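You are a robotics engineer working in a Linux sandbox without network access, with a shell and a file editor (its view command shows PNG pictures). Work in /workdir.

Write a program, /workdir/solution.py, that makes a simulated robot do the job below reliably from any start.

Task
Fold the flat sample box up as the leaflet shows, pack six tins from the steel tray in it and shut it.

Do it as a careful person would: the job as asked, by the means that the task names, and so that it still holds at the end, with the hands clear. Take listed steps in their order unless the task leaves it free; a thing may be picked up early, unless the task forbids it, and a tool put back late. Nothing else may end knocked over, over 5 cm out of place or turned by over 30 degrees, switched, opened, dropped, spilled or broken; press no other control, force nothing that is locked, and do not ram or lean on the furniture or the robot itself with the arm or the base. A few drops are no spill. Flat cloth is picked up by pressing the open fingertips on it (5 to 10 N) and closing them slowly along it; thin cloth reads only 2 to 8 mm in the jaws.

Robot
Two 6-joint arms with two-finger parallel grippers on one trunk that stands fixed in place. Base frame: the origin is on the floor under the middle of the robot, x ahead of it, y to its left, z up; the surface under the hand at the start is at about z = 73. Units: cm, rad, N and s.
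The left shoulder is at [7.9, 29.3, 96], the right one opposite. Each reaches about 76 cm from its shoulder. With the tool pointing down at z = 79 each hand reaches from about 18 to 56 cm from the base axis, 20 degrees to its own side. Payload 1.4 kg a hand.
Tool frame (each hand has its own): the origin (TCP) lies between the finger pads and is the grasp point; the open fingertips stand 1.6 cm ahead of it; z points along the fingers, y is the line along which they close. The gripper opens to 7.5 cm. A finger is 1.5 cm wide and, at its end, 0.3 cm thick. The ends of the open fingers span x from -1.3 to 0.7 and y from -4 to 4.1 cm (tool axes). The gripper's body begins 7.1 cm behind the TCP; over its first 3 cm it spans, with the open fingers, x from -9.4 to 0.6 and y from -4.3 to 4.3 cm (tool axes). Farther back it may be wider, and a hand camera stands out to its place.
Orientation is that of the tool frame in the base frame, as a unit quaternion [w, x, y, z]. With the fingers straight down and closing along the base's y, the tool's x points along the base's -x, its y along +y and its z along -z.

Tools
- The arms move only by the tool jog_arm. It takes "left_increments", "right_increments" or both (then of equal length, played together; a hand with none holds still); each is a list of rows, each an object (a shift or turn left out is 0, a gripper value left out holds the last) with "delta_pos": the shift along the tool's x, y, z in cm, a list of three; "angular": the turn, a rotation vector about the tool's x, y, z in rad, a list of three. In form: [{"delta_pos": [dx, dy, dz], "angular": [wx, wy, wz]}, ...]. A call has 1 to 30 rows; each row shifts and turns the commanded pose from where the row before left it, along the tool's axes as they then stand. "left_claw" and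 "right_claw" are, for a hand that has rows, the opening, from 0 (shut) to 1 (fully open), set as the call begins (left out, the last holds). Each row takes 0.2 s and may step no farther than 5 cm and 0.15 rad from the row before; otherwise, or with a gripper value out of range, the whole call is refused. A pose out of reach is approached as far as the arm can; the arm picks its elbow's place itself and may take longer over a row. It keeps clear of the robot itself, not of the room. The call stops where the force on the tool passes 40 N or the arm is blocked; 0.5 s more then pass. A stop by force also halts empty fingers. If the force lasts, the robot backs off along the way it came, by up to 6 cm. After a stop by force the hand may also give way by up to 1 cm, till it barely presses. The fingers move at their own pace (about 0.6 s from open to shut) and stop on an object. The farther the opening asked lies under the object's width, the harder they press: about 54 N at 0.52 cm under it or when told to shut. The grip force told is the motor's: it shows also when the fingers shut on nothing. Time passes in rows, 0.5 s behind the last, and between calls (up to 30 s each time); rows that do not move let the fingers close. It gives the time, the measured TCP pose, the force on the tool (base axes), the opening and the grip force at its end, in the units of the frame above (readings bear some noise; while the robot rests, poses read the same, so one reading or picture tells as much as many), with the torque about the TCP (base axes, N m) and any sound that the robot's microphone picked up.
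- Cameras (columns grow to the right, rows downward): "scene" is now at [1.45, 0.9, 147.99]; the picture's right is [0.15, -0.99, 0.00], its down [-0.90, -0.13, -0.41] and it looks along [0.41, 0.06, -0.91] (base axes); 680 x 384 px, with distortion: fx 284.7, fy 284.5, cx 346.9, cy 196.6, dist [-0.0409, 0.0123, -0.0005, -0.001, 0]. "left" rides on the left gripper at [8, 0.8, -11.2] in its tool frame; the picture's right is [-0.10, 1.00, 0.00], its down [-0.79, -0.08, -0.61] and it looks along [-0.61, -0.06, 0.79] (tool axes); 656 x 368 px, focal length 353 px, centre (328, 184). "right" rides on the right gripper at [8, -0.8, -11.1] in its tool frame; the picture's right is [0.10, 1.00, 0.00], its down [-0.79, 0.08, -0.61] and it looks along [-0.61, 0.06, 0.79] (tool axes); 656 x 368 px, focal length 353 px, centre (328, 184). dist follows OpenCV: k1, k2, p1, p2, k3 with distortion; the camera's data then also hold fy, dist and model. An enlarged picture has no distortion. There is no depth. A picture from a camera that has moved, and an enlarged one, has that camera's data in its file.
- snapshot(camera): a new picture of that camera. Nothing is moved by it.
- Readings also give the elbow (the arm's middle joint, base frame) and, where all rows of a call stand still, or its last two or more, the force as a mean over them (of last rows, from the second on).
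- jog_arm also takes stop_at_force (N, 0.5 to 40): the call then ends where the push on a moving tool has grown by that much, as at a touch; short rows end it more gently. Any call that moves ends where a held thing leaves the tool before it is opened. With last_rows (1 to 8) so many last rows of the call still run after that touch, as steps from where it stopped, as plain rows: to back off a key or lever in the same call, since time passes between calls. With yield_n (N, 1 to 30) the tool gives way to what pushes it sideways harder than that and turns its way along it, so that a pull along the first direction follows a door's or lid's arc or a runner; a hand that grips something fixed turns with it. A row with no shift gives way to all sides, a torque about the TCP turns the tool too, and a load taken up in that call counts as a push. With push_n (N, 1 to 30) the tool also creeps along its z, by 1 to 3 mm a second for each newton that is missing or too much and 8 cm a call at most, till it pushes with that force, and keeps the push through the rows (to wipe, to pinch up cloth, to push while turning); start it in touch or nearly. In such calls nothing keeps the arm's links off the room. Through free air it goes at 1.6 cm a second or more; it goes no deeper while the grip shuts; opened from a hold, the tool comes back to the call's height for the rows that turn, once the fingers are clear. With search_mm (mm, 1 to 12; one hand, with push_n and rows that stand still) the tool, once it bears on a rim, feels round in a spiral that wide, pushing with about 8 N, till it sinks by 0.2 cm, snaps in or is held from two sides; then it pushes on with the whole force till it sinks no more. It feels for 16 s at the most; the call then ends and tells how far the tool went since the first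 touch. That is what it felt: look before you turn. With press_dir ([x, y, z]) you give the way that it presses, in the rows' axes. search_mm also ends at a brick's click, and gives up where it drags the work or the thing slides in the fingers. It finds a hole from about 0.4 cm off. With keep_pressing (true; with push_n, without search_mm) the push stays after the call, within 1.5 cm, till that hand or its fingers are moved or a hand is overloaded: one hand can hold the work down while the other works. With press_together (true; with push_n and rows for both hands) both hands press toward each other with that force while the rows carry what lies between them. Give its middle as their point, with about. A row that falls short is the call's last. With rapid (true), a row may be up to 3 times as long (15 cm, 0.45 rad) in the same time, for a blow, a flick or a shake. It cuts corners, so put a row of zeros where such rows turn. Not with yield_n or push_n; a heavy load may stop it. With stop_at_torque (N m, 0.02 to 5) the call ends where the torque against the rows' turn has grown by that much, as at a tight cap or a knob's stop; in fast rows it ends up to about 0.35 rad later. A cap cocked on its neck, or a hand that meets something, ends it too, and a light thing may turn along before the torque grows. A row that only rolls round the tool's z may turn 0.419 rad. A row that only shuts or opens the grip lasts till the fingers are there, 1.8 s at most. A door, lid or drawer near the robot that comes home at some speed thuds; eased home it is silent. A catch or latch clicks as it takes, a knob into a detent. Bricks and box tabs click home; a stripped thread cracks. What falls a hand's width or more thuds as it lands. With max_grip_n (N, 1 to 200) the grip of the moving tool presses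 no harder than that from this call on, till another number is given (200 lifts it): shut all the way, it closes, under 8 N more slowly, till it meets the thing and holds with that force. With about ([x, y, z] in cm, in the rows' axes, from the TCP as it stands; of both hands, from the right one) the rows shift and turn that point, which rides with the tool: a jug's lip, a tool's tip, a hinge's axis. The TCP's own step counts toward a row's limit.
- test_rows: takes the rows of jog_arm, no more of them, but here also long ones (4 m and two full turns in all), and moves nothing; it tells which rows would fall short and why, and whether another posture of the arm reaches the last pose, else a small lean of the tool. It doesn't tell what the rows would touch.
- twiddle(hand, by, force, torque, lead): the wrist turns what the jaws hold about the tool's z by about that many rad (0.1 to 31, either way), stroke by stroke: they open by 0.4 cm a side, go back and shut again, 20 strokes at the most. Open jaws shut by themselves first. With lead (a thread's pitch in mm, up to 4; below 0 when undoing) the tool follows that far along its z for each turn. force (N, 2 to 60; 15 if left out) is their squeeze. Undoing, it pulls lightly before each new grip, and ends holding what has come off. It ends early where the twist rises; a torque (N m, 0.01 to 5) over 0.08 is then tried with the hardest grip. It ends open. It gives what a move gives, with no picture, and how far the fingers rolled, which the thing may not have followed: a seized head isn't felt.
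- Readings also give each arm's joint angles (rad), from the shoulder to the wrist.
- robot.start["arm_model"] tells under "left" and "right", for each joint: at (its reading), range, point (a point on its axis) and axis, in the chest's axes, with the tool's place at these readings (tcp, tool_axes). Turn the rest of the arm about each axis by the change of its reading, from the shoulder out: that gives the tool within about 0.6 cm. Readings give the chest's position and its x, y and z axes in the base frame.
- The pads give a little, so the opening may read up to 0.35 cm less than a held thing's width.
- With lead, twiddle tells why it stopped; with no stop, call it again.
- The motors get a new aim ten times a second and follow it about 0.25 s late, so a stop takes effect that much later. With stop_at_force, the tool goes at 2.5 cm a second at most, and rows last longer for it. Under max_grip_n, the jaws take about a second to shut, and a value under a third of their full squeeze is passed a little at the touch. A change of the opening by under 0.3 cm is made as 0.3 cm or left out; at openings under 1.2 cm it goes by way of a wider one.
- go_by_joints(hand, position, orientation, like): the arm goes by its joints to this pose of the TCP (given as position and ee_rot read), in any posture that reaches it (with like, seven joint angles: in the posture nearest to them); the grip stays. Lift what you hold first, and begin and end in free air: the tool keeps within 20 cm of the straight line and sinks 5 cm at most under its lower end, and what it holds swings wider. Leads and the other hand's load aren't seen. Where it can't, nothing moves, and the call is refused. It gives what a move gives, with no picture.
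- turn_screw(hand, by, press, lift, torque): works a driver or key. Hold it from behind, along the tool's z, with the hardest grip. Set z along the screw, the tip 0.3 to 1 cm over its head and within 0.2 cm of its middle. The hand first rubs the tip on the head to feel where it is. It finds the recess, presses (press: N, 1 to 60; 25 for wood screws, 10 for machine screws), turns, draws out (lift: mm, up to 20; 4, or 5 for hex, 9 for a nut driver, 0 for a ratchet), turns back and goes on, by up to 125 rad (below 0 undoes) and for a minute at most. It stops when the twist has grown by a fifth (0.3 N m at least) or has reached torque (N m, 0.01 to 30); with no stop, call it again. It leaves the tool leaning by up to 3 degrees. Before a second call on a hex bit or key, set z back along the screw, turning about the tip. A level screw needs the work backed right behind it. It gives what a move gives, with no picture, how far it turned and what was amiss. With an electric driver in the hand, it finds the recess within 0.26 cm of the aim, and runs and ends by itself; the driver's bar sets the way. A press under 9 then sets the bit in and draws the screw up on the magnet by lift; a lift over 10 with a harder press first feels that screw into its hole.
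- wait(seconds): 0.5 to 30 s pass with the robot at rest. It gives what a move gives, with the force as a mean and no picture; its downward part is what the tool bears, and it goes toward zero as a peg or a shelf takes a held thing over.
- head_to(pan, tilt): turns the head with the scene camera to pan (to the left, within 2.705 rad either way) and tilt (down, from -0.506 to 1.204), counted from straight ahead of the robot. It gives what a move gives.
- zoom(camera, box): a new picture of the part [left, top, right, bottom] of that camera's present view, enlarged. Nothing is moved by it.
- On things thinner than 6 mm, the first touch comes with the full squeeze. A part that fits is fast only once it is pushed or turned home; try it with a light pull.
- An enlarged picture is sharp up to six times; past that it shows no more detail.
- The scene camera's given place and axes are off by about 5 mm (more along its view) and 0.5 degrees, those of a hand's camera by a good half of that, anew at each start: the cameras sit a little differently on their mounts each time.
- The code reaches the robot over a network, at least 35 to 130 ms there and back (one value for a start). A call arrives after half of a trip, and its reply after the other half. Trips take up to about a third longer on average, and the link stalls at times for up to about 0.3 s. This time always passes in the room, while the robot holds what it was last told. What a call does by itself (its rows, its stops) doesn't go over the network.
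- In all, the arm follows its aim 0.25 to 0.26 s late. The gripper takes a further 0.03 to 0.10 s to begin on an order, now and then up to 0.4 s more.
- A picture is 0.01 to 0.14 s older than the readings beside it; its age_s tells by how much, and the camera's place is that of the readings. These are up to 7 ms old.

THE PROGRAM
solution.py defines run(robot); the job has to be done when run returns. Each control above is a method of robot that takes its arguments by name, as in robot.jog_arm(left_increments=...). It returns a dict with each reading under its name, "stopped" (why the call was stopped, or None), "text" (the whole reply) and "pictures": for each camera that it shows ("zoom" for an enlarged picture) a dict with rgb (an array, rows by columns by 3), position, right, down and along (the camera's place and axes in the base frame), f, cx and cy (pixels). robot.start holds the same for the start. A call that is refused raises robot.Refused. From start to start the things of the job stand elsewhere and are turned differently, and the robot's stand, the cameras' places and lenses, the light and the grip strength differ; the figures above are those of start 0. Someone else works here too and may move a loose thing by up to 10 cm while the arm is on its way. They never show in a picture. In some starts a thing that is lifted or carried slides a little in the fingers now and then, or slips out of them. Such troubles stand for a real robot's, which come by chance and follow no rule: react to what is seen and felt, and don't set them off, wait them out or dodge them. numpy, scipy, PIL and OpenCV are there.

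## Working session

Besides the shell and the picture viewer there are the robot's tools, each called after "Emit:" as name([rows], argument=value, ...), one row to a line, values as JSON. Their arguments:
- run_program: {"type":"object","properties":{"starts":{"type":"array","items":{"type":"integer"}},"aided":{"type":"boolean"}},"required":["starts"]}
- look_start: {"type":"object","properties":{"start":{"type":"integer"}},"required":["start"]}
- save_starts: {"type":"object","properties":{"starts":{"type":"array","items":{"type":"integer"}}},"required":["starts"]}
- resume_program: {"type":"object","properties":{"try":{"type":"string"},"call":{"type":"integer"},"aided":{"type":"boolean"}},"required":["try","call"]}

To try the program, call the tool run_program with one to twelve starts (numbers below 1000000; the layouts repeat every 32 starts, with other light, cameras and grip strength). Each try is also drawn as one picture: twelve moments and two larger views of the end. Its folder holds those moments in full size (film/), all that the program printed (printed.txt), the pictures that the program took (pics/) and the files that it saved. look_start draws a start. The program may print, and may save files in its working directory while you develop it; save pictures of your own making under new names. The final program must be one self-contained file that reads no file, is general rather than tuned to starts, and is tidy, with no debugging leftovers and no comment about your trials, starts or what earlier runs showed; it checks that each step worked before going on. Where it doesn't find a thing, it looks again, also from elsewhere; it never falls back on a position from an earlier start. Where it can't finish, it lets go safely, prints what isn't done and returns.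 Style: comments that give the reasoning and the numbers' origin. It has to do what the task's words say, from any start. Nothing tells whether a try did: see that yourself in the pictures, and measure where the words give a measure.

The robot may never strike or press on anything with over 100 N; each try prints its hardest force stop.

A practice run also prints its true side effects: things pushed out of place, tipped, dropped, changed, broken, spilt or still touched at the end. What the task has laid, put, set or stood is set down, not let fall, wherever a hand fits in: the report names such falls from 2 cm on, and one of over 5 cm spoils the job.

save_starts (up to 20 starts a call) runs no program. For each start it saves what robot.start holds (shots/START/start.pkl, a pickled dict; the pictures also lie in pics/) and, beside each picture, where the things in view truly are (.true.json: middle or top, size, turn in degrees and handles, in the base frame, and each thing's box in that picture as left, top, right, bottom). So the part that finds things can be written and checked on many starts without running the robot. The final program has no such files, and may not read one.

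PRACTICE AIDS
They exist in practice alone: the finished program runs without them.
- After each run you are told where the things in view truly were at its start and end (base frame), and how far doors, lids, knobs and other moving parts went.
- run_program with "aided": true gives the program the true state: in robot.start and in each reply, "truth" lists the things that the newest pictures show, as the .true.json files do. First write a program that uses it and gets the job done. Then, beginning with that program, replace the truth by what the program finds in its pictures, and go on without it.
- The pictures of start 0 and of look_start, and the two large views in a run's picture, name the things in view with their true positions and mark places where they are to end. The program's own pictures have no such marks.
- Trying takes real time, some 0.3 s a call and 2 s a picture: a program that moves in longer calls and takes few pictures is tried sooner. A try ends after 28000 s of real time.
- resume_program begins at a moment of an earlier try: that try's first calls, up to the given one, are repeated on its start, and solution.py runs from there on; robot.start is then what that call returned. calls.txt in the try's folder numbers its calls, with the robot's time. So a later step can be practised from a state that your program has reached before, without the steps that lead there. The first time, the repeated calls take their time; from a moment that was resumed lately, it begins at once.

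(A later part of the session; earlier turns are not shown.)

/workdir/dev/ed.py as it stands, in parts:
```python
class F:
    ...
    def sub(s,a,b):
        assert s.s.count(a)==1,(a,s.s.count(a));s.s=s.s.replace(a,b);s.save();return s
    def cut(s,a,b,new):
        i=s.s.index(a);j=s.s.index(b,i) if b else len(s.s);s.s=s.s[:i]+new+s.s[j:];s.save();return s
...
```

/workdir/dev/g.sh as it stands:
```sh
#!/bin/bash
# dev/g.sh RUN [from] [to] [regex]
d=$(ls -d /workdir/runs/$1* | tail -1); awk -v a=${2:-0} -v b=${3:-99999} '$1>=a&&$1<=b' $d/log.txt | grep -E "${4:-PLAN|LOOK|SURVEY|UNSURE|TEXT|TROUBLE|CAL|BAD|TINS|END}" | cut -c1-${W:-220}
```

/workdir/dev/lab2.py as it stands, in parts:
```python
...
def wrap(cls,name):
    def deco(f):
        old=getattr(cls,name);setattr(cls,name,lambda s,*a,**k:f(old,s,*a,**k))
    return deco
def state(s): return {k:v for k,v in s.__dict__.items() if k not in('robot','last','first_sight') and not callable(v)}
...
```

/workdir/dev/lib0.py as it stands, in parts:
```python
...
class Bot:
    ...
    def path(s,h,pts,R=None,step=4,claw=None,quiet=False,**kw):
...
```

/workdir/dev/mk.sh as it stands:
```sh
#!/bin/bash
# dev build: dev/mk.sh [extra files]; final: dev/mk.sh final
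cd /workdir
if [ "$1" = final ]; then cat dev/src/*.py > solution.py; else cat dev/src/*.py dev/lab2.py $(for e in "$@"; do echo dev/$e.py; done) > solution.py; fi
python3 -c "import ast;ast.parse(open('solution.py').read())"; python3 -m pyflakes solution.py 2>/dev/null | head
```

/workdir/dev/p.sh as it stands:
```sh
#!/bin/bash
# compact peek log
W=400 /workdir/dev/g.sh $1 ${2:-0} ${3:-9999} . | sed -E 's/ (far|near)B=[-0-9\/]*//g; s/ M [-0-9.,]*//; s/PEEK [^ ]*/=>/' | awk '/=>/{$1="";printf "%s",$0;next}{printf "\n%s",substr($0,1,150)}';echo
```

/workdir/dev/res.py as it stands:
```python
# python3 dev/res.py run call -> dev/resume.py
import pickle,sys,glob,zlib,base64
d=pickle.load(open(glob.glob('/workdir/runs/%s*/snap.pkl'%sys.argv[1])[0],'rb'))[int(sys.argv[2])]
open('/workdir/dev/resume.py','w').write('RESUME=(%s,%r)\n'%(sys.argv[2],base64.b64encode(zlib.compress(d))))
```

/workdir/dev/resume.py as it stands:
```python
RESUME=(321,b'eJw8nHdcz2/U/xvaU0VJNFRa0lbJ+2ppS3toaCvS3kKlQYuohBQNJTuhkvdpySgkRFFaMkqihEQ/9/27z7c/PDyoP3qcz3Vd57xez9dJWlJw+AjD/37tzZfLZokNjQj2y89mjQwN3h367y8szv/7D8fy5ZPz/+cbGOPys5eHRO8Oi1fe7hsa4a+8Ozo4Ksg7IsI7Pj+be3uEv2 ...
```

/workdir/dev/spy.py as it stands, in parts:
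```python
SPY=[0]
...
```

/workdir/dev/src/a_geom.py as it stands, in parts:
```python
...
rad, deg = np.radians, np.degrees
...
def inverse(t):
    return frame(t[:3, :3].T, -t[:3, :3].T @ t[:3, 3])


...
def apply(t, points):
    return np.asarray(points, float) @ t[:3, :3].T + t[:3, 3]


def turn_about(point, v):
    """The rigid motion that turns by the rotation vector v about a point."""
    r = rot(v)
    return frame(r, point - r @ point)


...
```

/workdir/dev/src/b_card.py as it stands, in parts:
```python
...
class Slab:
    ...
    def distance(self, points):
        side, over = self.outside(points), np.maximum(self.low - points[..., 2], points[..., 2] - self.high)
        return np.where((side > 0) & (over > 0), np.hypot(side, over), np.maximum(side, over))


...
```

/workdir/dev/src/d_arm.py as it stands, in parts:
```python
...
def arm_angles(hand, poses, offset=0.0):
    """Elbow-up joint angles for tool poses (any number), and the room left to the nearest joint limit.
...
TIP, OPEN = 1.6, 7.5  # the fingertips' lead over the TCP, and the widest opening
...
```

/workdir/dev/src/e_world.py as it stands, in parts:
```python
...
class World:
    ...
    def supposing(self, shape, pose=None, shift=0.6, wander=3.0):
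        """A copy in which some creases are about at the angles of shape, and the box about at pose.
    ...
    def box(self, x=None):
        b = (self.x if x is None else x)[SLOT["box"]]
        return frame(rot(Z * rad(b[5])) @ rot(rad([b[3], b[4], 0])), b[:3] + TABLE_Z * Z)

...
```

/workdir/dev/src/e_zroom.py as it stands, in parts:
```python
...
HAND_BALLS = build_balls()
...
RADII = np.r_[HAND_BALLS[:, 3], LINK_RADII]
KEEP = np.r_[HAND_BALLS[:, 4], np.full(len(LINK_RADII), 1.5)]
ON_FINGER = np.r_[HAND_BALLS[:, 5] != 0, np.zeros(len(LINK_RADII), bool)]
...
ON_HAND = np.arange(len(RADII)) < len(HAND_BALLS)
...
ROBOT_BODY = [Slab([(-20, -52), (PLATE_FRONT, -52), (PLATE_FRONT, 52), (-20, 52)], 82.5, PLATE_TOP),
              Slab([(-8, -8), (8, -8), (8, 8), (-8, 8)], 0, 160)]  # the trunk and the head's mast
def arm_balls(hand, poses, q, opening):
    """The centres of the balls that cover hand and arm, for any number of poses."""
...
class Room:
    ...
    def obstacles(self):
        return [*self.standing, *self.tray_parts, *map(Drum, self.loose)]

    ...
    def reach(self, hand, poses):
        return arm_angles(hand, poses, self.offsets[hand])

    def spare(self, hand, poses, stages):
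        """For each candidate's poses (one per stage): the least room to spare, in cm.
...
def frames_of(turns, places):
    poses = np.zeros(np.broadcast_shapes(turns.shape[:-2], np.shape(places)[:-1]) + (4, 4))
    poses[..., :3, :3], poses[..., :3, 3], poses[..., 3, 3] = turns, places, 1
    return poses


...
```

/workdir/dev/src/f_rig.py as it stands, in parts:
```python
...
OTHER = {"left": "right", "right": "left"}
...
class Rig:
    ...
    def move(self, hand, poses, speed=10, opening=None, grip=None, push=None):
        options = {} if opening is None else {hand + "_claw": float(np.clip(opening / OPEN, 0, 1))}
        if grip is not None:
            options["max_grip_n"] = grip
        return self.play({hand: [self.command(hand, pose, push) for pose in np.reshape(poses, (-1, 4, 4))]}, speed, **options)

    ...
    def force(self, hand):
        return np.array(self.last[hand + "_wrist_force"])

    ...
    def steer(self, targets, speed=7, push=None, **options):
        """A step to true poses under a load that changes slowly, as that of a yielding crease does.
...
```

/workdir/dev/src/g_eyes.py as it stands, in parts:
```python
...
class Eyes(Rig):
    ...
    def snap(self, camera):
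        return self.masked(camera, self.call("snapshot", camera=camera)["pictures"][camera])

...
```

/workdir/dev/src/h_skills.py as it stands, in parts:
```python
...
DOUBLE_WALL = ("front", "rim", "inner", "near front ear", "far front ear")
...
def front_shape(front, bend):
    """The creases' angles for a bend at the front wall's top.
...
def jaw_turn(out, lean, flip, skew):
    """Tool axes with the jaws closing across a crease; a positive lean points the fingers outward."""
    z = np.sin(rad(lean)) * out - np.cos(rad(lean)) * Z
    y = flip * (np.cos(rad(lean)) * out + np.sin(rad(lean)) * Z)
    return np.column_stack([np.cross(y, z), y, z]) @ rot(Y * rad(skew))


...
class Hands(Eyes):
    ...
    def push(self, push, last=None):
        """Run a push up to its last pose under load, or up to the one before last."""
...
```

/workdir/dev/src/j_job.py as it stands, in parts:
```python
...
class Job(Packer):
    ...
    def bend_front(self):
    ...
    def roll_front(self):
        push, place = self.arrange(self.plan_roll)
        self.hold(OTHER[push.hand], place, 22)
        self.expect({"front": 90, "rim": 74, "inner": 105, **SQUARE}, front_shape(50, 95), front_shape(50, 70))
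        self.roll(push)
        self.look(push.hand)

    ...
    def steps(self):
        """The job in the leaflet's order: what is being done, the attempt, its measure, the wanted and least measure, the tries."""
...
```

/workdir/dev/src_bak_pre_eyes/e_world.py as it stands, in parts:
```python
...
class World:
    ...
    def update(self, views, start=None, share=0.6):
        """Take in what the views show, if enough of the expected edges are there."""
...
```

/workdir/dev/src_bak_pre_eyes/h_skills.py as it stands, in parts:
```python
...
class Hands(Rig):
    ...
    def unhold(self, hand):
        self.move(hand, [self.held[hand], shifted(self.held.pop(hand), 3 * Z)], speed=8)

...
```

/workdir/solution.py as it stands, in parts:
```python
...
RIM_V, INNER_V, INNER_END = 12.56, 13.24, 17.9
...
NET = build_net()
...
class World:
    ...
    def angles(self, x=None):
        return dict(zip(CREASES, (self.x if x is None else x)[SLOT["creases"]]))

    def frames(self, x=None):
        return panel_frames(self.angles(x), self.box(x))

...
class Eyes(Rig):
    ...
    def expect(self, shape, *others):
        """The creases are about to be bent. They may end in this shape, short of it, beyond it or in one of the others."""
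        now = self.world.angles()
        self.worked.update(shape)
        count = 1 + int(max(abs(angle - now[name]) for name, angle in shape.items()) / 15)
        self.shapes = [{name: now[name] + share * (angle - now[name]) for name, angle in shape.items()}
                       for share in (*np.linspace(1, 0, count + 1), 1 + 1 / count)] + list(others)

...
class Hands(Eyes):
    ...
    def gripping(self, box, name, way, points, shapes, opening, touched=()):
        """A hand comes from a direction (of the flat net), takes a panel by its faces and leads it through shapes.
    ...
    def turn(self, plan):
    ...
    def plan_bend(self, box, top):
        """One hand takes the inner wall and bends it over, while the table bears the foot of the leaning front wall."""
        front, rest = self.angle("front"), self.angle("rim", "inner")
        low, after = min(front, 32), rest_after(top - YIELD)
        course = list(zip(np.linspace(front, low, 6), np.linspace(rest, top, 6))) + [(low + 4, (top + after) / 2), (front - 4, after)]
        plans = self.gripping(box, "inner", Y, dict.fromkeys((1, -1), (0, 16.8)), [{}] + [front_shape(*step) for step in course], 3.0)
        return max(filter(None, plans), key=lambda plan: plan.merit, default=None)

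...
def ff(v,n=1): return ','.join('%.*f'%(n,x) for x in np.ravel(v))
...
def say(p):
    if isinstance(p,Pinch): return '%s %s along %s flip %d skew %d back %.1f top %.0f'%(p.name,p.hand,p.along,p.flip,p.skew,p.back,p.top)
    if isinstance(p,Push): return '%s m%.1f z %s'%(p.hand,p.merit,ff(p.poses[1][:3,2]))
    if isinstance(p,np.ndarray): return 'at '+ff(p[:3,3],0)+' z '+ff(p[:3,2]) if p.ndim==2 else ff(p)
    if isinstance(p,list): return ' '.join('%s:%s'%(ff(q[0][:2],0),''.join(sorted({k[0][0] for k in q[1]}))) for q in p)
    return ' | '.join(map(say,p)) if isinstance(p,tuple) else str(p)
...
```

```bash
cd /workdir; cat dev/ed.py; cat > dev/t.py <<'EOF'
import sys;sys.path.insert(0,'/workdir/dev')
from ed import F
f=F('h_skills')
f.sub('''(73, 121, 0.65, 4.4),
        (80, 134, 0.42, 3.7), (87, 146, 0.2, 3.0), (90, 156, 0, 2.4)]''','''(73, 121, 0.65, 4.4), (80, 134, 0.42, 3.7)]''')
f.sub("for shape in shapes[-5:]:","for shape in shapes[-3:]:")
f.sub('''shut = frames_of(turns[:, -1], apply(box, [0, 7.3, 1.5]) - TIP * turns[:, -1, :, 2])
            drawn = frames_of(turns[:, -1], shut[:, :3, 3] - 6 * turns[:, -1, :, 2])
''','''upright = np.array([jaw_turn(box[:3, 1], last, flip, skew) for _, last, skew in options])
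            shut = frames_of(upright, apply(box, [0, 7.3, 2.6]) - TIP * upright[..., 2])
            drawn = frames_of(upright, shut[:, :3, 3] - 5 * upright[..., 2])
''')
f.sub("if lag < (0.35 if k == steps[-1] else 0.6):","if lag < (0.35 if k == steps[-1] else 0.6) or self.force(hand)[2] > 16:")
f.cut("        with suppress(Slip):\n            self.steer({hand: shut})","        self.unhold(OTHER[hand])  # the box now",'''        leaning = turn_about(apply(shut, TIP * Z), rad(-17) * self.world.box()[:3, 0]) @ shut
        with suppress(Slip):
            self.steer({hand: shut}, **{hand + "_claw": 2 / OPEN})
        self.move(hand, [shut] * 5, speed=5, opening=0, grip=200)
        for _ in range(4):
            if self.clicks >= 2:
                break
            self.move(hand, [shut, shut, leaning], speed=5, opening=0, grip=12 if self.world.opening[hand] < 1.1 else 200)
            self.move(hand, [leaning] * 3 + [shut] * 2, speed=4, opening=0, grip=200)
''')
EOF
python3 dev/t.py; grep -n "def roll" -A22 dev/src/h_skills.py; cat > dev/x1.py <<'EOF'
@wrap(Hands,'roll')
def _(old,s,push):
    SPY[0]=push.hand
    try: old(s,push)
    finally: SPY[0]=0
@wrap(Job,'double_front')
def _(old,s):
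    if NC[0]==RESUME[0]: s.world=s.world.supposing(front_shape(39,47));s.top_bent=True
    old(s);raise SystemExit
Job.recover=lambda s:sys.exit()
_r2=run
def run(robot):
    with suppress(SystemExit): _r2(robot)
EOF
python3 dev/res.py 058_start11 321; dev/mk.sh resume spy x1
```

```text
class F:
    def __init__(s,name): s.p='/workdir/dev/src/'+name+'.py';s.s=open(s.p).read()
    def sub(s,a,b):
        assert s.s.count(a)==1,(a,s.s.count(a));s.s=s.s.replace(a,b);s.save();return s
    def cut(s,a,b,new):
        i=s.s.index(a);j=s.s.index(b,i) if b else len(s.s);s.s=s.s[:i]+new+s.s[j:];s.save();return s
    def save(s): open(s.p,'w').write(s.s)
86:def rolled_tip(back, lean, angle):
87-    """Where the outer fingertip is, seen from the anchor, when it has rolled the panel on from lying on the leaning pad."""
88-    lever = back * np.sin(rad(lean))
89-    return (back + lever * np.cos(rad(angle)) + CARD / 2 * np.sin(rad(angle)),
90-            lever * np.sin(rad(angle)) - CARD / 2 * (1 + np.cos(rad(angle))))
91-
92-
93-class Pinch:
94-    """The plan of one such fold."""
95-
96-    def __init__(self, name, back, leaning, shutting, hand, along, flip, skew):
97-        self.name, self.back, self.leaning, self.shutting = name, back, leaning, shutting
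98-        self.last_lean, _, self.top = (leaning + shutting)[-1]
99-        self.hand, self.along, self.flip, self.skew = hand, along, flip, skew
100-
101-    def anchor(self, box):
102-        panel = NET[self.name]
103-        return apply(box, panel.pivot + self.along * np.abs(panel.axis) - self.back * panel.outward + CARD / 2 * Z)
104-
105-    def pose(self, box, lean, opening, lift=0.0):
106-        turn = jaw_turn(box[:3, :3] @ NET[self.name].outward, lean, self.flip, self.skew)
107-        corner = 0.05 - 0.65 * np.sign(self.skew)
108-        return frame(turn, self.anchor(box) + lift * Z - turn @ [corner, -self.flip * opening / 2, TIP])
--
481:    def roll(self, push):
482-        """Roll the inner wall down, then shut the jaws on the double wall so that its tabs reach their slots."""
483-        hand = push.hand
484-        shut, drawn = self.push(push)[-2:]
485-        leaning = turn_about(apply(shut, TIP * Z), rad(-17) * self.world.box()[:3, 0]) @ shut
486-        with suppress(Slip):
487-            self.steer({hand: shut}, **{hand + "_claw": 2 / OPEN})
488-        self.move(hand, [shut] * 5, speed=5, opening=0, grip=200)
489-        for _ in range(4):
490-            if self.clicks >= 2:
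491-                break
492-            self.move(hand, [shut, shut, leaning], speed=5, opening=0, grip=12 if self.world.opening[hand] < 1.1 else 200)
493-            self.move(hand, [leaning] * 3 + [shut] * 2, speed=4, opening=0, grip=200)
494-        self.unhold(OTHER[hand])  # the box now turns square to the pads
495-        self.set_jaws(hand, OPEN)  # wide, or a wall that springs open would cling between the fingers
496-        self.move(hand, drawn, speed=8)
497-
498-    def plan_press(self, box, points, touched):
499-        """A hand and its pose to press on one of these points (box frame)."""
500-        found = {hand: self.plan_hold(box, hand, points, [Stage(0, self.folded(box))], touched) for hand in HANDS}
501-        return max(((plan[0], hand, plan[1]) for hand, plan in found.items() if plan), key=lambda plan: plan[0], default=(0,))[1:]
502-
503-    def press(self, hand, place, forces):
```

Emit:
resume_program(try="058_start11", call=321, aided=true)

```text
start 11: the program ran to its end; ended at 562 s after 60 calls; force stops 0; side effects: none; picture: runs/062_start11/film.png
truly, at the start (base frame, cm): flat sample box middle [33.4, -8.3, 73.1], turned -167.0 degrees; tin middle [25.6, 28.1, 74.5], turned 103.0 degrees; flat sample box inside top [33.5, -8.5, 73.3], turned -167.0 degrees; tin middle [29.3, 34.7, 74.5], turned 126.0 degrees; tin middle [35.9, 31.0, 74.5], turned 80.0 degrees; tin middle [42.6, 27.3, 74.5], turned 34.0 degrees; tin middle [38.9, 20.7, 74.5], turned 11.0 degrees; tin middle [32.3, 24.4, 74.5], turned 57.0 degrees; flat sample box front wall middle [31.1, 1.6, 73.1], turned to -0.0 degrees (shut 90.0, open 0.0); flat sample box wall top middle [30.5, 4.3, 73.1], turned to -0.0 degrees (shut 90.0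, open 0.0); flat sample box inner wall middle [29.8, 6.9, 73.1], turned to 0.0 degrees (shut 90.0, open 0.0); flat sample box right front ear middle [19.3, -1.1, 73.1], turned to -0.0 degrees (shut 90.0, open 0.0); flat sample box right side middle [21.7, -11.1, 73.1], turned to 0.0 degrees (shut 90.0, open 0.0); flat sample box left front ear middle [42.9, 4.5, 73.1], turned to -0.0 degrees (shut 90.0, open 0.0); steel tray middle [34.1, 27.7, 73.6], turned 61.0 degrees; flat sample box left side middle [45.2, -5.5, 73.1], turned to 0.0 degrees (shut 90.0, open 0.0)
truly, at the end (base frame, cm): flat sample box middle [39.5, -18.7, 73.2], turned -172.0 degrees; tin middle [25.6, 28.1, 74.5], turned 103.0 degrees; flat sample box inside top [39.6, -18.9, 73.3], turned -172.0 degrees; tin middle [29.3, 34.7, 74.5], turned 126.0 degrees; tin middle [35.9, 31.0, 74.5], turned 80.0 degrees; tin middle [42.6, 27.3, 74.5], turned 34.0 degrees; tin middle [38.9, 20.7, 74.5], turned 11.0 degrees; tin middle [32.3, 24.4, 74.5], turned 57.0 degrees; flat sample box right lid wing middle [31.4, -40.1, 73.2], turned to 0.1 degrees (shut 90.0, open 0.0); steel tray middle [34.1, 27.7, 73.6], turned 61.0 degrees; flat sample box lid flap middle [43.6, -47.3, 73.2], turned to 0.0 degrees (shut 90.0, open 0.0); flat sample box lid middle [42.3, -38.2, 73.2], turned to -0.0 degrees (shut 90.0, open 0.0); flat sample box right back ear middle [33.5, -27.4, 75.9], turned to 80.4 degrees (shut 90.0, open 0.0); flat sample box back wall middle [41.0, -28.7, 73.2], turned to -0.0 degrees (shut 90.0, open 0.0); flat sample box left back ear middle [47.8, -25.4, 75.9], turned to 79.9 degrees (shut 90.0, open 0.0); flat sample box left lid wing middle [53.3, -37.0, 73.2], turned to 0.1 degrees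 (shut 90.0, open 0.0)
truly, parts that move: flat sample box front wall turns from 90 (shut) to 0 (open) degrees: -0 at the start, -0 to 91.2 on the way, 51.9 at the end; flat sample box wall top turns from 90 (shut) to 0 (open) degrees: -0 at the start, -0 to 60.1 on the way, 32 at the end; flat sample box inner wall turns from 90 (shut) to 0 (open) degrees: 0 at the start, 0 to 125 on the way, 70.9 at the end; flat sample box right front ear turns from 90 (shut) to 0 (open) degrees: -0 at the start, -0 to 94.5 on the way, 82 at the end; flat sample box right side turns from 90 (shut) to 0 (open) degrees: 0 at the start, 0 to 88 on the way, 83.1 at the end; flat sample box left front ear turns from 90 (shut) to 0 (open) degrees: -0 at the start, -0 to 94.9 on the way, 82 at the end; flat sample box left side turns from 90 (shut) to 0 (open) degrees: 0 at the start, 0 to 88 on the way, 83.1 at the end; flat sample box left back ear turns from 90 (shut) to 0 (open) degrees: 79.9 at the start, 79.9 to 79.9 on the way, 79.9 at the end
```

```bash
cd /workdir; W=200 dev/p.sh 062_start11 2>/dev/null | tail -32
```

```text
329 l tip -1.4,18.0,9.7 z 0.38,-0.62,-0.69 e -0.1,0.0,-0.0 F 1,-1,1 w 5.56 0 => front=40 rim=16 inner=30 far=81 near=80
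331 check l 60/70 w12/108 s46 box 39.6,-19.2,9.1 39.7,-19.0,8.0 front=40/40 rim=28/16 inner=19/30 far=81/81 farF=81 near=84/80 nearF=83/82
332 l tip -0.4,15.7,5.2 z 0.37,-0.62,-0.69 e -0.4,-0.1,-0.2 F -2,5,3 w 5.56 0 => front=40 rim=16 inner=30 far=81 farF=81 near=80 nearF=82
334 l tip 0.2,11.2,6.4 z 0.37,-0.62,-0.69 e -0.2,-0.0,-0.0 F -3,6,3 w 5.56 0 => front=65 rim=18 inner=33 farF=84 near=80 nearF=83
336 l tip 0.1,8.5,6.0 z 0.38,-0.62,-0.69 e -0.1,-0.2,0.2 F -2,6,3 w 5.56 0 => front=82 rim=21 inner=38 far=79 farF=88 near=79 nearF=88
338 l tip 0.1,7.8,5.5 z 0.38,-0.61,-0.69 e -0.0,-0.5,0.7 F -2,4,2 w 5.56 0 => front=86 rim=25 inner=44 far=79 farF=89 near=79 nearF=89
340 l tip 0.1,7.2,5.0 z 0.37,-0.53,-0.76 e 0.1,-1.0,1.1 F -3,4,5 w 4.97 1 => front=89 rim=30 inner=54 far=79 farF=92 near=79 nearF=92
342 l tip -0.0,6.7,4.4 z 0.38,-0.44,-0.81 e 0.1,-1.6,1.6 F -3,6,11 w 4.4 0 => front=91 rim=30 inner=69 far=81 farF=95 near=81 nearF=94
344 l tip 0.0,6.9,4.1 z 0.38,-0.44,-0.81 e 0.2,-2.0,1.9 F -2,1,12 w 4.4 2 => front=91 rim=29 inner=74 far=81 farF=94 near=81 nearF=94
346 l tip 0.3,6.7,3.6 z 0.39,-0.28,-0.88 e 0.6,-2.3,2.0 F -0,1,15 w 3.46 37 => front=89 rim=24 inner=99 far=82 farF=89 near=82 nearF=89
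348 TEXT ['stopped in row 1 (left hand): the held thing left the tool; the commanded pose is now the measured one']
348 l tip 0.4,6.4,3.8 z 0.40,-0.29,-0.87 e 0.0,0.0,0.0 F -1,3,2 w 3.73 2 => front=90 rim=25 inner=96 far=83 farF=91 near=83 nearF=91
350 l tip 0.2,6.8,3.6 z 0.37,-0.02,-0.93 e 0.2,-0.5,1.1 F -0,2,13 w 2.89 25 => front=90 rim=28 inner=107 far=84 farF=90 near=84 nearF=90
352 l tip 0.2,7.3,3.5 z 0.38,0.00,-0.92 e 0.2,-0.0,0.9 F -4,7,15 w 1.86 46 => front=90 rim=36 inner=115 far=86 farF=90 near=86 nearF=90
354 l tip 0.4,7.6,3.5 z 0.40,-0.25,-0.88 e 0.4,0.2,0.9 F 0,-1,19 w 1.22 55 => front=90 rim=39 inner=125 far=87 farF=90 near=87 nearF=90
356 l tip 0.3,7.7,3.4 z 0.39,0.01,-0.92 e 0.3,0.4,0.8 F -4,8,13 w 0.81 47 => front=91 rim=57 inner=122 far=88 farF=90 near=88 nearF=90
358 l tip 0.4,7.5,3.4 z 0.40,-0.26,-0.88 e 0.4,0.2,0.8 F -1,1,17 w 1.35 15 => front=90 rim=43 inner=121 far=88 farF=90 near=88 nearF=90
360 l tip 0.3,7.7,3.3 z 0.39,0.01,-0.92 e 0.2,0.3,0.7 F -3,8,12 w 0.81 47 => front=91 rim=58 inner=121 far=88 farF=90 near=88 nearF=90
362 l tip 0.5,7.5,3.3 z 0.39,-0.26,-0.88 e 0.5,0.2,0.7 F -0,1,17 w 1.4 13 => front=90 rim=45 inner=120 far=88 farF=90 near=88 nearF=90
364 l tip 0.3,7.7,3.2 z 0.39,0.01,-0.92 e 0.3,0.4,0.6 F -5,9,9 w 0.81 54 => front=90 rim=60 inner=119 far=88 farF=90 near=88 nearF=90
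366 l tip 0.5,7.5,3.3 z 0.40,-0.26,-0.88 e 0.4,0.1,0.6 F 0,-1,13 w 1.43 16 => front=90 rim=45 inner=120 far=88 farF=90 near=88 nearF=90
368 l tip 0.3,7.7,3.1 z 0.39,0.01,-0.92 e 0.3,0.4,0.5 F -4,9,12 w 0.81 53 => front=90 rim=59 inner=120 far=88 farF=90 near=88 nearF=90
370 r tip -1.5,-3.7,4.2 z 0.19,0.27,-0.95 e 0.5,0.8,0.9 F -0,1,-3 w 0.0 6
371 l tip 0.0,7.7,2.5 z 0.37,0.01,-0.93 e 0.0,0.4,-0.1 F -0,3,2 w 7.51 0 => front=55 rim=32 inner=71 far=83 farF=83 near=83 nearF=83
373 l tip -2.1,7.8,6.7 z 0.37,0.01,-0.93 e -0.2,0.5,-0.5 F 4,-9,-2 w 7.51 0 => front=52 rim=32 inner=71 far=83 farF=82 near=83 nearF=82
376 l tip -0.3,58.2,24.7 z -0.00,0.02,-1.00 e 0.3,0.2,0.3 F 4,0,1 w 7.51 0
377 r tip -11.8,-25.6,23.7 z 0.02,0.08,-1.00 e -0.1,-0.5,-0.7 F -1,2,-2 w 0.0 6
378 r tip -11.8,-25.2,24.5 z -0.00,0.01,-1.00 e -0.1,-0.0,0.1 F 4,-3,1 w 0.0 6
379 UNSURE BAD 26/62 w33/234 s-17 r15 box 39.6,-19.2,9.1 39.5,-18.7,8.0 front=40 rim=28 inner=19 far=81 farF=81 near=84 nearF=83
380 SURVEY  218/223 w20/787 s203 r198 box 39.5,-18.7,8.4 39.5,-18.7,8.0 front=53 rim=58 inner=39 far=83 farF=81 near=83 nearF=83
381 TINS 6 edge 19.2 tray 34,28,151 stand ['58,-26,93,27'] loose 6 packed []
381 END real=191
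```

```bash
cd /workdir; cat > dev/t.py <<'EOF'
import sys;sys.path.insert(0,'/workdir/dev')
from ed import F
f=F('h_skills')
f.sub('''        for k in (0, -1):
            poses[:, k, :3, 3] += 4.2 * frames[k][name][:3, :3] @ way
''','''        depth = ((NET[name].outline - points[1]) @ way[:2]).max()
        for k in (0, -1):
            poses[:, k, :3, 3] += (depth + 3.2) * frames[k][name][:3, :3] @ way
''')
f.sub('''plans = self.gripping(box, "inner", Y, dict.fromkeys((1, -1), (0, 16.8)), [{}] + [front_shape(*step) for step in course], 3.0)''',
'''points = {flip: (BEND_U * flip, RIM_V + 0.35 + TIP) for flip in (1, -1)}
        plans = self.gripping(box, "inner", Y, points, [{}] + [front_shape(*step) for step in course], 3.0)''')
f.sub('''    rim = min(0.6 * bend, max(62, bend - 90))
''','''    rim = min(0.88 * bend, max(85, bend - 92))
''')
f.sub("TUCK_V = 6.2","BEND_U = 2.3\nTUCK_V = 6.2")
f.sub("opening=0, grip=30)\n        if self.world.opening[hand] < 0.1","opening=0, grip=grip)\n        if self.world.opening[hand] < 0.1")
f.sub("def turn(self, plan):","def turn(self, plan, grip=30):")
F('j_job').sub('''        self.expect(bent)
        self.turn(turn)''','''        self.expect(bent)
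        self.turn(turn, 200)''')
EOF
python3 dev/t.py; dev/mk.sh resume; cat > dev/t.py <<'EOF'
import sys,pickle,types,os
os.chdir('/tmp')
src=open('/workdir/solution.py').read()
g=types.ModuleType('sol');exec(src,g.__dict__)
globals().update(g.__dict__)
d,what,edge=pickle.loads(zlib.decompress(base64.b64decode(RESUME[1])))
s=Job.__new__(Job);s.__dict__.update(d)
print(s.world.angles())
for fr,be in ((40,46),(42,22)):
  s.world=s.world.supposing(front_shape(fr,be))
  for U in (2.3,-2.3,0):
    g.BEND_U=U
    for top in (112,100):
        p=s.plan_bend(s.world.box(),top);print(fr,be,U,top,p and (say(p),ff(p.poses[2][:3,3]),ff(p.poses[2][:3,0])))
EOF
python3 dev/t.py
```

```text
{'front': np.float64(41.24921815089529), 'rim': np.float64(32.061546694813224), 'inner': np.float64(8.043967353639239), 'back': np.float64(0.027348581843985077), 'lid': np.float64(0.2588806546297506), 'flap': np.float64(0.11288786594831289), 'far': np.float64(81.26208928883196), 'far front ear': np.float64(82.86148515298765), 'far back ear': np.float64(81.04564317682517), 'far wing': np.float64(-0.06405767352148008), 'near': np.float64(83.87159936378221), 'near front ear': np.float64(82.99521043566605), 'near back ear': np.float64(80.51491583460235), 'near wing': np.float64(-0.009810303549285438)}
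40 46 2.3 112 None
40 46 2.3 100 None
40 46 -2.3 112 None
40 46 -2.3 100 None
40 46 0 112 None
40 46 0 100 None
42 22 2.3 112 None
42 22 2.3 100 None
42 22 -2.3 112 None
42 22 -2.3 100 None
42 22 0 112 None
42 22 0 100 None
```

```bash
cd /workdir; cat dev/why.py; cat dev/src/d_arm.py | head -60
```

```text
def why(s,top=3):
    """patch choose to explain"""
    old=s.choose
    def choose(hand,poses,stages,cost,batch=250):
        r=old(hand,poses,stages,cost,batch)
        if r is None:
            q,room=arm_angles(hand,poses);k=room.min(1).argmax()
            ok=np.flatnonzero(room.min(1)>0.05)
            print(hand,'n',len(poses),'reachable',len(ok),'best room',np.round(room[k],2),'q',np.round(q[k,room[k].argmin()],2))
            if len(ok):
                ok=ok[:300];sp=np.array([s.room.spare(hand,poses[ok][:,[j]],[st]) for j,st in enumerate(stages)]).T
                for i in np.argsort(-sp.min(1))[:top]: print('   ',ok[i],np.round(sp[i],1))
        else: print(hand,'ok',r)
        return r
    s.choose=choose
def worst(s,hand,pose,stage):
    q=arm_angles(hand,pose)[0];b=arm_balls(hand,pose,q,stage.opening);out=[]
    for name,p in NET.items():
        g=np.where(ON_FINGER&(name in stage.touched),9,p.distance(apply(inverse(stage.frames[name]),b)))-RADII-KEEP;out.append((round(g.min(),2),name,int(g.argmin())))
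    for name,sl in list(s.room.things.items())+[('table',s.room.table),('plate',ROBOT_BODY[0])]:
        g=sl.distance(b)-RADII-KEEP
        if name=='plate': g=np.where(ON_HAND,g,99)
        out.append((round(g.min(),2),name,int(g.argmin())))
    return [(float(a),n,(np.round(HAND_BALLS[k,[0,2,5]],1).tolist() if k<len(HAND_BALLS) else 'link')) for a,n,k in sorted(out)[:2]]
def why2(s,n=3):
    old=s.choose
    def choose(hand,poses,stages,cost,batch=250):
        r=old(hand,poses,stages,cost,batch)
        if stages[0].other is None:
            q,room=arm_angles(hand,poses);ok=np.flatnonzero(room.min(1)>0.05);print(hand,'reachable',len(ok),'min cost all',cost.min().round(2),'result',r)
            for i in ok[np.argsort(cost[ok])[:n]]:
                sp=np.array([s.room.spare(hand,poses[[i]][:,[j]],[st])[0] for j,st in enumerate(stages)]);j=sp.argmin()
                print('  ',i,round(cost[i],2),np.round(poses[i,1,:3,2],2),np.round(poses[i,1,:3,0],2),np.round(sp,1),j,worst(s,hand,poses[i,j],stages[j]))
        return r
    s.choose=choose


# ---------------------------------------------------------------- the arms
# Link sizes (cm) and joint ranges (rad) are those of robot.start["arm_model"].
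# The left arm is the mirror image of the right one.
SIGN = {"left": -1, "right": 1}
SHOULDER_OUT, SHOULDER_Z, UPPER_ARM, FOREARM, FOREARM_BEND, WRIST_LINK = 2.0, 96.0, 26.4, 25.22, 0.2403, 7.39
WRIST_TO_TCP = np.array([4.41, 0.0, 16.63])
JOINT_LOW = np.array([-2.583, -1.536, 0.035, -1.536, 0.035, -2.059])
JOINT_HIGH = np.array([3.019, 2.059, 3.054, 1.536, 3.107, 2.059])


def arm_base(hand):
    return np.array([6.0, -30.0 * SIGN[hand], 0.0])


def arm_chain(hand, q):
    """The tool's pose for six joint angles, and each joint's point and axis."""
    s = SIGN[hand]
    plane = rot(Z * s * q[0])
    out, across = plane[:, 0], plane[:, 1]
    points = [arm_base(hand), arm_base(hand) + SHOULDER_OUT * out + SHOULDER_Z * Z]
    for length, slope in ((UPPER_ARM, q[1]), (FOREARM, q[1] + q[2] - FOREARM_BEND), (WRIST_LINK, sum(q[1:4]))):
        points.append(points[-1] + length * (np.sin(slope) * out + np.cos(slope) * Z))
    wrist = plane @ rot(Y * sum(q[1:4])) @ rot(X * s * (q[4] - np.pi / 2))
    r = wrist @ rot(Z * s * q[5])
    joint_axes = [s * Z, across, across, across, s * wrist[:, 0], s * wrist[:, 2]]
    return frame(r, points[-1] + r @ WRIST_TO_TCP), np.array(points + points[-1:]), np.array(joint_axes)


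def arm_angles(hand, poses, offset=0.0):
    """Elbow-up joint angles for tool poses (any number), and the room left to the nearest joint limit.

    The limits also hold for the joints' readings, which are less than the angles by the offset.
    """
    s = SIGN[hand]
    r = poses[..., :3, :3]
    wrist = poses[..., :3, 3] - r @ WRIST_TO_TCP - arm_base(hand)
    bearing = np.arctan2(wrist[..., 1], wrist[..., 0])
    c, n = np.cos(bearing)[..., None], np.sin(bearing)[..., None]
    out, across = c * r[..., 0, :] + n * r[..., 1, :], c * r[..., 1, :] - n * r[..., 0, :]
    pitch = np.arctan2(out[..., 2], r[..., 2, 2]) % (2 * np.pi)
    far = np.hypot(wrist[..., 0], wrist[..., 1]) - SHOULDER_OUT - WRIST_LINK * np.sin(pitch)
    up = wrist[..., 2] - SHOULDER_Z - WRIST_LINK * np.cos(pitch)
    cosine = (far ** 2 + up ** 2 - UPPER_ARM ** 2 - FOREARM ** 2) / (2 * UPPER_ARM * FOREARM)
    bend = np.arccos(np.clip(cosine, -1, 1))
    lean = np.arctan2(far, up) - np.arctan2(FOREARM * np.sin(bend), UPPER_ARM + FOREARM * np.cos(bend))
    q = np.stack([s * bearing, lean, bend + FOREARM_BEND, pitch - lean - bend - FOREARM_BEND,
                  np.pi / 2 - s * np.arcsin(np.clip(across[..., 2], -1, 1)),
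                  s * np.arctan2(across[..., 0], across[..., 1])], -1)
    room = np.minimum(q - JOINT_LOW - np.maximum(offset, 0), JOINT_HIGH + np.minimum(offset, 0) - q).min(-1)
    return q, np.minimum(room, np.where(cosine < 1, 0.5 * bend - 0.1, -0.1 - 3 * (cosine - 1)))


# The hand in its tool frame, from the robot's description and its outline in the
# hand cameras. A finger's cross sections: z, x from, x to, thickness.
FINGER = ((1.6, -0.6, 0.7, 0.28), (-1.4, -4.1, 0.7, 0.8), (-6.2, -9.4, 0.7, 2.5))
TIP, OPEN = 1.6, 7.5  # the fingertips' lead over the TCP, and the widest opening
```

```bash
cd /workdir; cat > dev/off.py <<'EOF'
# offline: load a job state. usage: exec(open('/workdir/dev/off.py').read()); s=load('058_start11',321)
import sys,pickle,types,os,glob
os.chdir('/tmp')
src=''.join(open(f).read() for f in sorted(glob.glob('/workdir/dev/src/*.py')))+open('/workdir/dev/lab2.py').read()
exec(src,globals())
def load(run,call):
    d,what,edge=pickle.loads(pickle.load(open(glob.glob('/workdir/runs/%s*/snap.pkl'%run)[0],'rb'))[call])
    s=Job.__new__(Job);s.top_bent=False;s.__dict__.update(d);return s
def worst(s,hand,pose,stage):
    q=arm_angles(hand,pose)[0];b=arm_balls(hand,pose,q,stage.opening);out=[]
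    for name,p in NET.items():
        g=np.where(ON_FINGER&(name in stage.touched),9,p.distance(apply(inverse(stage.frames[name]),b)))-RADII-KEEP;out.append((round(g.min(),2),name,int(g.argmin())))
    for name,sl in [('thing',k) for k in s.room.obstacles()]+[('table',s.room.table),('plate',ROBOT_BODY[0])]:
        g=sl.distance(b)-RADII-KEEP
        if name=='plate': g=np.where(ON_HAND,g,99)
        if name=='table' and 'table' in stage.touched: g=np.where(ON_FINGER,9,g)
        out.append((round(g.min(),2),name,int(g.argmin())))
    return [(float(a),n,(np.round(HAND_BALLS[k,[0,2,5]],1).tolist() if k<len(HAND_BALLS) else 'link')) for a,n,k in sorted(out)[:2]]
def why(s,n=3,holder=False):
    old=s.choose
    def choose(hand,poses,stages,cost,batch=250):
        r=old(hand,poses,stages,cost,batch)
        if holder or stages[0].other is None:
            q,room=s.room.reach(hand,poses);ok=np.flatnonzero(room.min(1)>0.05);print(hand,'reachable',len(ok),'of',len(poses),'result',r)
            if not len(ok): k=room.min(1).argmax();print('   best room',room[k].round(2),'q',q[k,room[k].argmin()].round(2))
            for i in ok[np.argsort(cost[ok])[:n]]:
                sp=np.array([s.room.spare(hand,poses[[i]][:,[j]],[st])[0] for j,st in enumerate(stages)]);j=sp.argmin()
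                print('  ',i,round(cost[i],2),np.round(poses[i,1,:3,2],2),np.round(poses[i,1,:3,0],2),np.round(sp,1),j,worst(s,hand,poses[i,j],stages[j]))
        return r
    s.choose=choose
EOF
cat > dev/t.py <<'EOF'
exec(open('/workdir/dev/off.py').read())
s=load('058_start11',321);why(s,5)
for fr,be in ((42,22),):
  s.world=s.world.supposing(front_shape(fr,be))
  for BEND_U in (2.3,-2.3,0):
    for top in (100,):
        p=s.plan_bend(s.world.box(),top);print('==',fr,be,BEND_U,top,p and (say(p),ff(p.poses[2][:3,3]),ff(p.poses[2][:3,0])))
EOF
python3 dev/t.py
```

```text
left reachable 0 of 10 result None
   best room [ 0.14  0.17  0.17  0.16  0.17  0.19 -0.12 -1.16  0.2   0.16  0.15] q [ 1.18  1.62  0.24  1.91  2.14 -1.78]
right reachable 2 of 10 result None
   2 0.83 [ 0.27 -0.39 -0.88] [-0.95 -0.23 -0.19] [ 4.8  1.1 -0.  -0.1 -0.1 -0.1 -0.1 -0.2 -0.1  0.5  6.5] 7 [(-0.2, 'far front ear', [-4.3, -2.1, -1.0]), (-0.19, 'front', [0.5, 1.4, -1.0])]
   4 1.23 [ 0.46 -0.34 -0.82] [-0.88 -0.31 -0.37] [ 5.6 -0.1 -0.1 -0.1 -0.1 -0.1 -0.2 -0.2 -0.1 -0.1  6.3] 7 [(-0.21, 'front', [0.5, 1.4, -1.0]), (-0.06, 'inner', [8.1, -12.4, 0.0])]
== 42 22 2.3 100 None
left reachable 0 of 10 result None
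   best room [ 0.04  0.07  0.07  0.06  0.06  0.09 -0.32 -1.42  0.1   0.06  0.04] q [ 1.1   1.62  0.24  1.87  2.19 -1.87]
right reachable 3 of 10 result None
   0 0.43 [ 0.06 -0.43 -0.9 ] [-0.99 -0.15  0.  ] [ 1.3  1.1  0.1  0.  -0.  -0.  -0.1 -0.1 -0.   0.6  6.5] 7 [(-0.11, 'front', [-0.6, 1.4, -1.0]), (0.53, 'far front ear', [-5.3, -3.1, -1.0])]
   2 0.83 [ 0.27 -0.39 -0.88] [-0.95 -0.23 -0.19] [ 3.2  1.1 -0.  -0.1 -0.1 -0.1 -0.1 -0.2 -0.1  0.5  4.4] 7 [(-0.19, 'front', [0.5, 1.4, -1.0]), (0.66, 'near front ear', [0.2, -2.1, -1.0])]
   4 1.23 [ 0.46 -0.34 -0.82] [-0.88 -0.31 -0.37] [ 1.1  1.1 -0.  -0.1 -0.1 -0.1 -0.2 -0.2 -0.1  0.5  1.8] 7 [(-0.21, 'front', [0.5, 1.4, -1.0]), (0.33, 'near front ear', [-0.0, -3.1, -1.0])]
== 42 22 -2.3 100 None
left reachable 0 of 10 result None
   best room [ 0.09  0.12  0.12  0.11  0.11  0.14 -0.19 -1.28  0.15  0.11  0.1 ] q [ 1.14  1.62  0.24  1.89  2.17 -1.83]
right reachable 2 of 10 result None
   2 0.83 [ 0.27 -0.39 -0.88] [-0.95 -0.23 -0.19] [ 5.4  1.1 -0.  -0.1 -0.1 -0.1 -0.1 -0.2 -0.1  0.5  6.5] 7 [(-0.19, 'front', [0.5, 1.4, -1.0]), (0.51, 'far front ear', [-4.3, -2.1, -1.0])]
   4 1.23 [ 0.46 -0.34 -0.82] [-0.88 -0.31 -0.37] [ 3.3 -0.1 -0.1 -0.1 -0.1 -0.1 -0.2 -0.2 -0.1 -0.1  4.1] 7 [(-0.21, 'front', [0.5, 1.4, -1.0]), (-0.06, 'inner', [8.1, -12.4, 0.0])]
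== 42 22 0 100 None
```

```bash
cd /workdir; cat > dev/t.py <<'EOF'
import sys;sys.path.insert(0,'/workdir/dev')
from ed import F
f=F('h_skills')
f.sub("BEND_U = 2.3\n","")
f.sub("(BEND_U * flip, RIM_V","(-2 * flip, RIM_V")
f.sub("[front_shape(*step) for step in course], 3.0)","[front_shape(*step) for step in course], 3.0, DOUBLE_WALL[:2])")
exec(open('/workdir/dev/off.py').read())
s=load('058_start11',321);why(s,5)
for fr,be in ((42,22),(40,46)):
  s.world=s.world.supposing(front_shape(fr,be))
  for top in (100,112):
        p=s.plan_bend(s.world.box(),top);print('==',fr,be,top,p and (say(p),ff(p.poses[2][:3,3]),ff(p.poses[2][:3,0])))
EOF
python3 dev/t.py;  cat > dev/x1.py <<'EOF'
@wrap(Hands,'roll')
def _(old,s,push):
    SPY[0]=push.hand
    try: old(s,push)
    finally: SPY[0]=0
@wrap(Hands,'turn')
def _(old,s,push,*a):
    SPY[0]=push.hand
    try: old(s,push,*a)
    finally: SPY[0]=0
@wrap(Job,'double_front')
def _(old,s):
    s.world=s.world.supposing({'front':40,'rim':16,'inner':30})
    s.bend_front();s.roll_front();raise SystemExit
Job.recover=lambda s:sys.exit()
_r2=run
def run(robot):
    with suppress(SystemExit): _r2(robot)
EOF
dev/mk.sh resume spy x1
```

```text
left reachable 0 of 10 result None
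   best room [ 0.05  0.08  0.08  0.06  0.07  0.1  -0.3  -1.4   0.1   0.06  0.05] q [ 1.1   1.62  0.24  1.87  2.19 -1.86]
right reachable 3 of 10 result (np.float64(-0.054495150157513106), np.int64(0))
   0 0.43 [ 0.06 -0.43 -0.9 ] [-0.99 -0.15  0.  ] [1.1 2.2 2.2 2.2 2.2 2.2 1.4 0.4 2.  2.2 6.6] 7 [(0.43, 'far front ear', [-5.3, -3.1, -1.0]), (1.25, 'near front ear', [-0.0, -3.1, -1.0])]
   2 0.83 [ 0.27 -0.39 -0.88] [-0.95 -0.23 -0.19] [3.5 2.2 2.2 2.2 2.2 2.2 1.4 0.8 2.1 2.2 4.7] 7 [(0.79, 'near front ear', [-0.0, -3.1, -1.0]), (1.51, 'far front ear', [-5.3, -3.1, -1.0])]
   4 1.23 [ 0.46 -0.34 -0.82] [-0.88 -0.31 -0.37] [1.4 1.  1.  1.  1.  1.  1.  0.4 1.  1.  2.1] 7 [(0.44, 'near front ear', [-0.0, -3.1, -1.0]), (0.97, 'inner', [8.1, -12.4, 0.0])]
== 42 22 100 ('right m-0.1 z -0.0,-0.4,-0.9', '-2.0,12.2,5.2', '-1.0,-0.0,0.0')
left reachable 0 of 10 result None
   best room [ 0.05  0.08  0.08  0.06  0.08  0.12 -1.1  -2.33 -0.17  0.07  0.06] q [ 1.12  1.67  0.24  2.06  2.23 -1.8 ]
right reachable 3 of 10 result (np.float64(-0.3207599519170066), np.int64(0))
   0 0.43 [ 0.06 -0.43 -0.9 ] [-0.99 -0.15  0.  ] [1.1 2.2 2.2 2.2 2.2 1.8 0.8 0.2 1.6 2.2 6.2] 7 [(0.16, 'far front ear', [-5.3, -3.1, -1.0]), (1.21, 'near front ear', [-0.0, -3.1, -1.0])]
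   2 0.83 [ 0.27 -0.39 -0.88] [-0.95 -0.23 -0.19] [3.5 2.2 2.2 2.2 2.2 1.9 1.  0.6 1.6 2.2 5.1] 7 [(0.56, 'near front ear', [-0.0, -3.1, -1.0]), (0.9, 'near', [8.1, -12.4, 0.0])]
   4 1.23 [ 0.46 -0.34 -0.82] [-0.88 -0.31 -0.37] [ 1.4  1.   1.   1.   1.   1.   0.7 -0.1  1.   1.   2.5] 7 [(-0.08, 'near front ear', [-0.0, -3.1, -1.0]), (0.86, 'near', [8.1, -12.4, 0.0])]
== 42 22 112 ('right m-0.3 z -0.0,-0.4,-0.9', '-2.0,12.2,5.2', '-1.0,-0.0,0.0')
left reachable 0 of 10 result None
   best room [ 0.06  0.07  0.07  0.08  0.1   0.07 -0.66 -1.4   0.1   0.06  0.05] q [ 1.1   1.62  0.24  1.87  2.19 -1.86]
right reachable 4 of 10 result (np.float64(-0.015879893425113256), np.int64(0))
   0 0.43 [ 0.01 -0.07 -1.  ] [-0.99 -0.15  0.  ] [6.2 2.  2.2 2.2 2.2 1.7 1.1 0.4 2.  2.2 6.7] 7 [(0.43, 'far front ear', [-5.3, -3.1, -1.0]), (1.25, 'near front ear', [-0.0, -3.1, -1.0])]
   1 0.83 [-0.2  -0.1  -0.98] [-0.97 -0.13  0.21] [ 3.6  0.4  0.4  0.4  0.4  0.4 -0.1 -0.7  0.4  0.4  1.2] 7 [(-0.73, 'far front ear', [-6.4, -4.3, -1.0]), (0.45, 'inner', [-7.6, -8.3, 0.0])]
   2 0.83 [ 0.22 -0.04 -0.98] [-0.97 -0.16 -0.21] [5.1 1.9 2.2 2.2 2.1 1.7 1.1 0.8 2.1 2.2 4.5] 7 [(0.79, 'near front ear', [-0.0, -3.1, -1.0]), (1.51, 'far front ear', [-5.3, -3.1, -1.0])]
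   4 1.23 [ 0.41 -0.   -0.91] [-0.9  -0.16 -0.41] [2.5 1.  1.  1.  1.  1.  0.9 0.4 1.  1.  2. ] 7 [(0.44, 'near front ear', [-0.0, -3.1, -1.0]), (0.97, 'inner', [8.1, -12.4, 0.0])]
== 40 46 100 ('right m-0.0 z -0.0,-0.1,-1.0', '-2.0,11.6,5.2', '-1.0,-0.0,0.0')
left reachable 0 of 10 result None
   best room [ 0.06  0.07  0.07  0.08  0.11 -0.51 -1.45 -2.33 -0.17  0.06  0.06] q [ 1.12  1.67  0.24  2.06  2.23 -1.8 ]
right reachable 4 of 10 result (np.float64(-0.2821446951846068), np.int64(0))
   0 0.43 [ 0.01 -0.07 -1.  ] [-0.99 -0.15  0.  ] [6.2 2.  2.2 2.2 1.9 1.3 0.5 0.2 1.6 2.2 6.2] 7 [(0.16, 'far front ear', [-5.3, -3.1, -1.0]), (1.21, 'near front ear', [-0.0, -3.1, -1.0])]
   1 0.83 [-0.2  -0.1  -0.98] [-0.97 -0.13  0.21] [ 3.6  0.4  0.4  0.4  0.4  0.2 -0.7 -1.2  0.4  0.4  3.5] 7 [(-1.16, 'far front ear', [-6.4, -4.3, -1.0]), (0.43, 'far', [-7.6, -8.3, 0.0])]
   2 0.83 [ 0.22 -0.04 -0.98] [-0.97 -0.16 -0.21] [5.1 1.9 2.2 2.2 2.  1.3 0.9 0.6 1.6 2.2 4.9] 7 [(0.56, 'near front ear', [-0.0, -3.1, -1.0]), (0.9, 'near', [8.1, -12.4, 0.0])]
   4 1.23 [ 0.41 -0.   -0.91] [-0.9  -0.16 -0.41] [ 2.5  1.   1.   1.   1.   1.   0.5 -0.1  1.   1.   2.3] 7 [(-0.08, 'near front ear', [-0.0, -3.1, -1.0]), (0.86, 'near', [8.1, -12.4, 0.0])]
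== 40 46 112 ('right m-0.3 z -0.0,-0.1,-1.0', '-2.0,11.6,5.2', '-1.0,-0.0,0.0')
```

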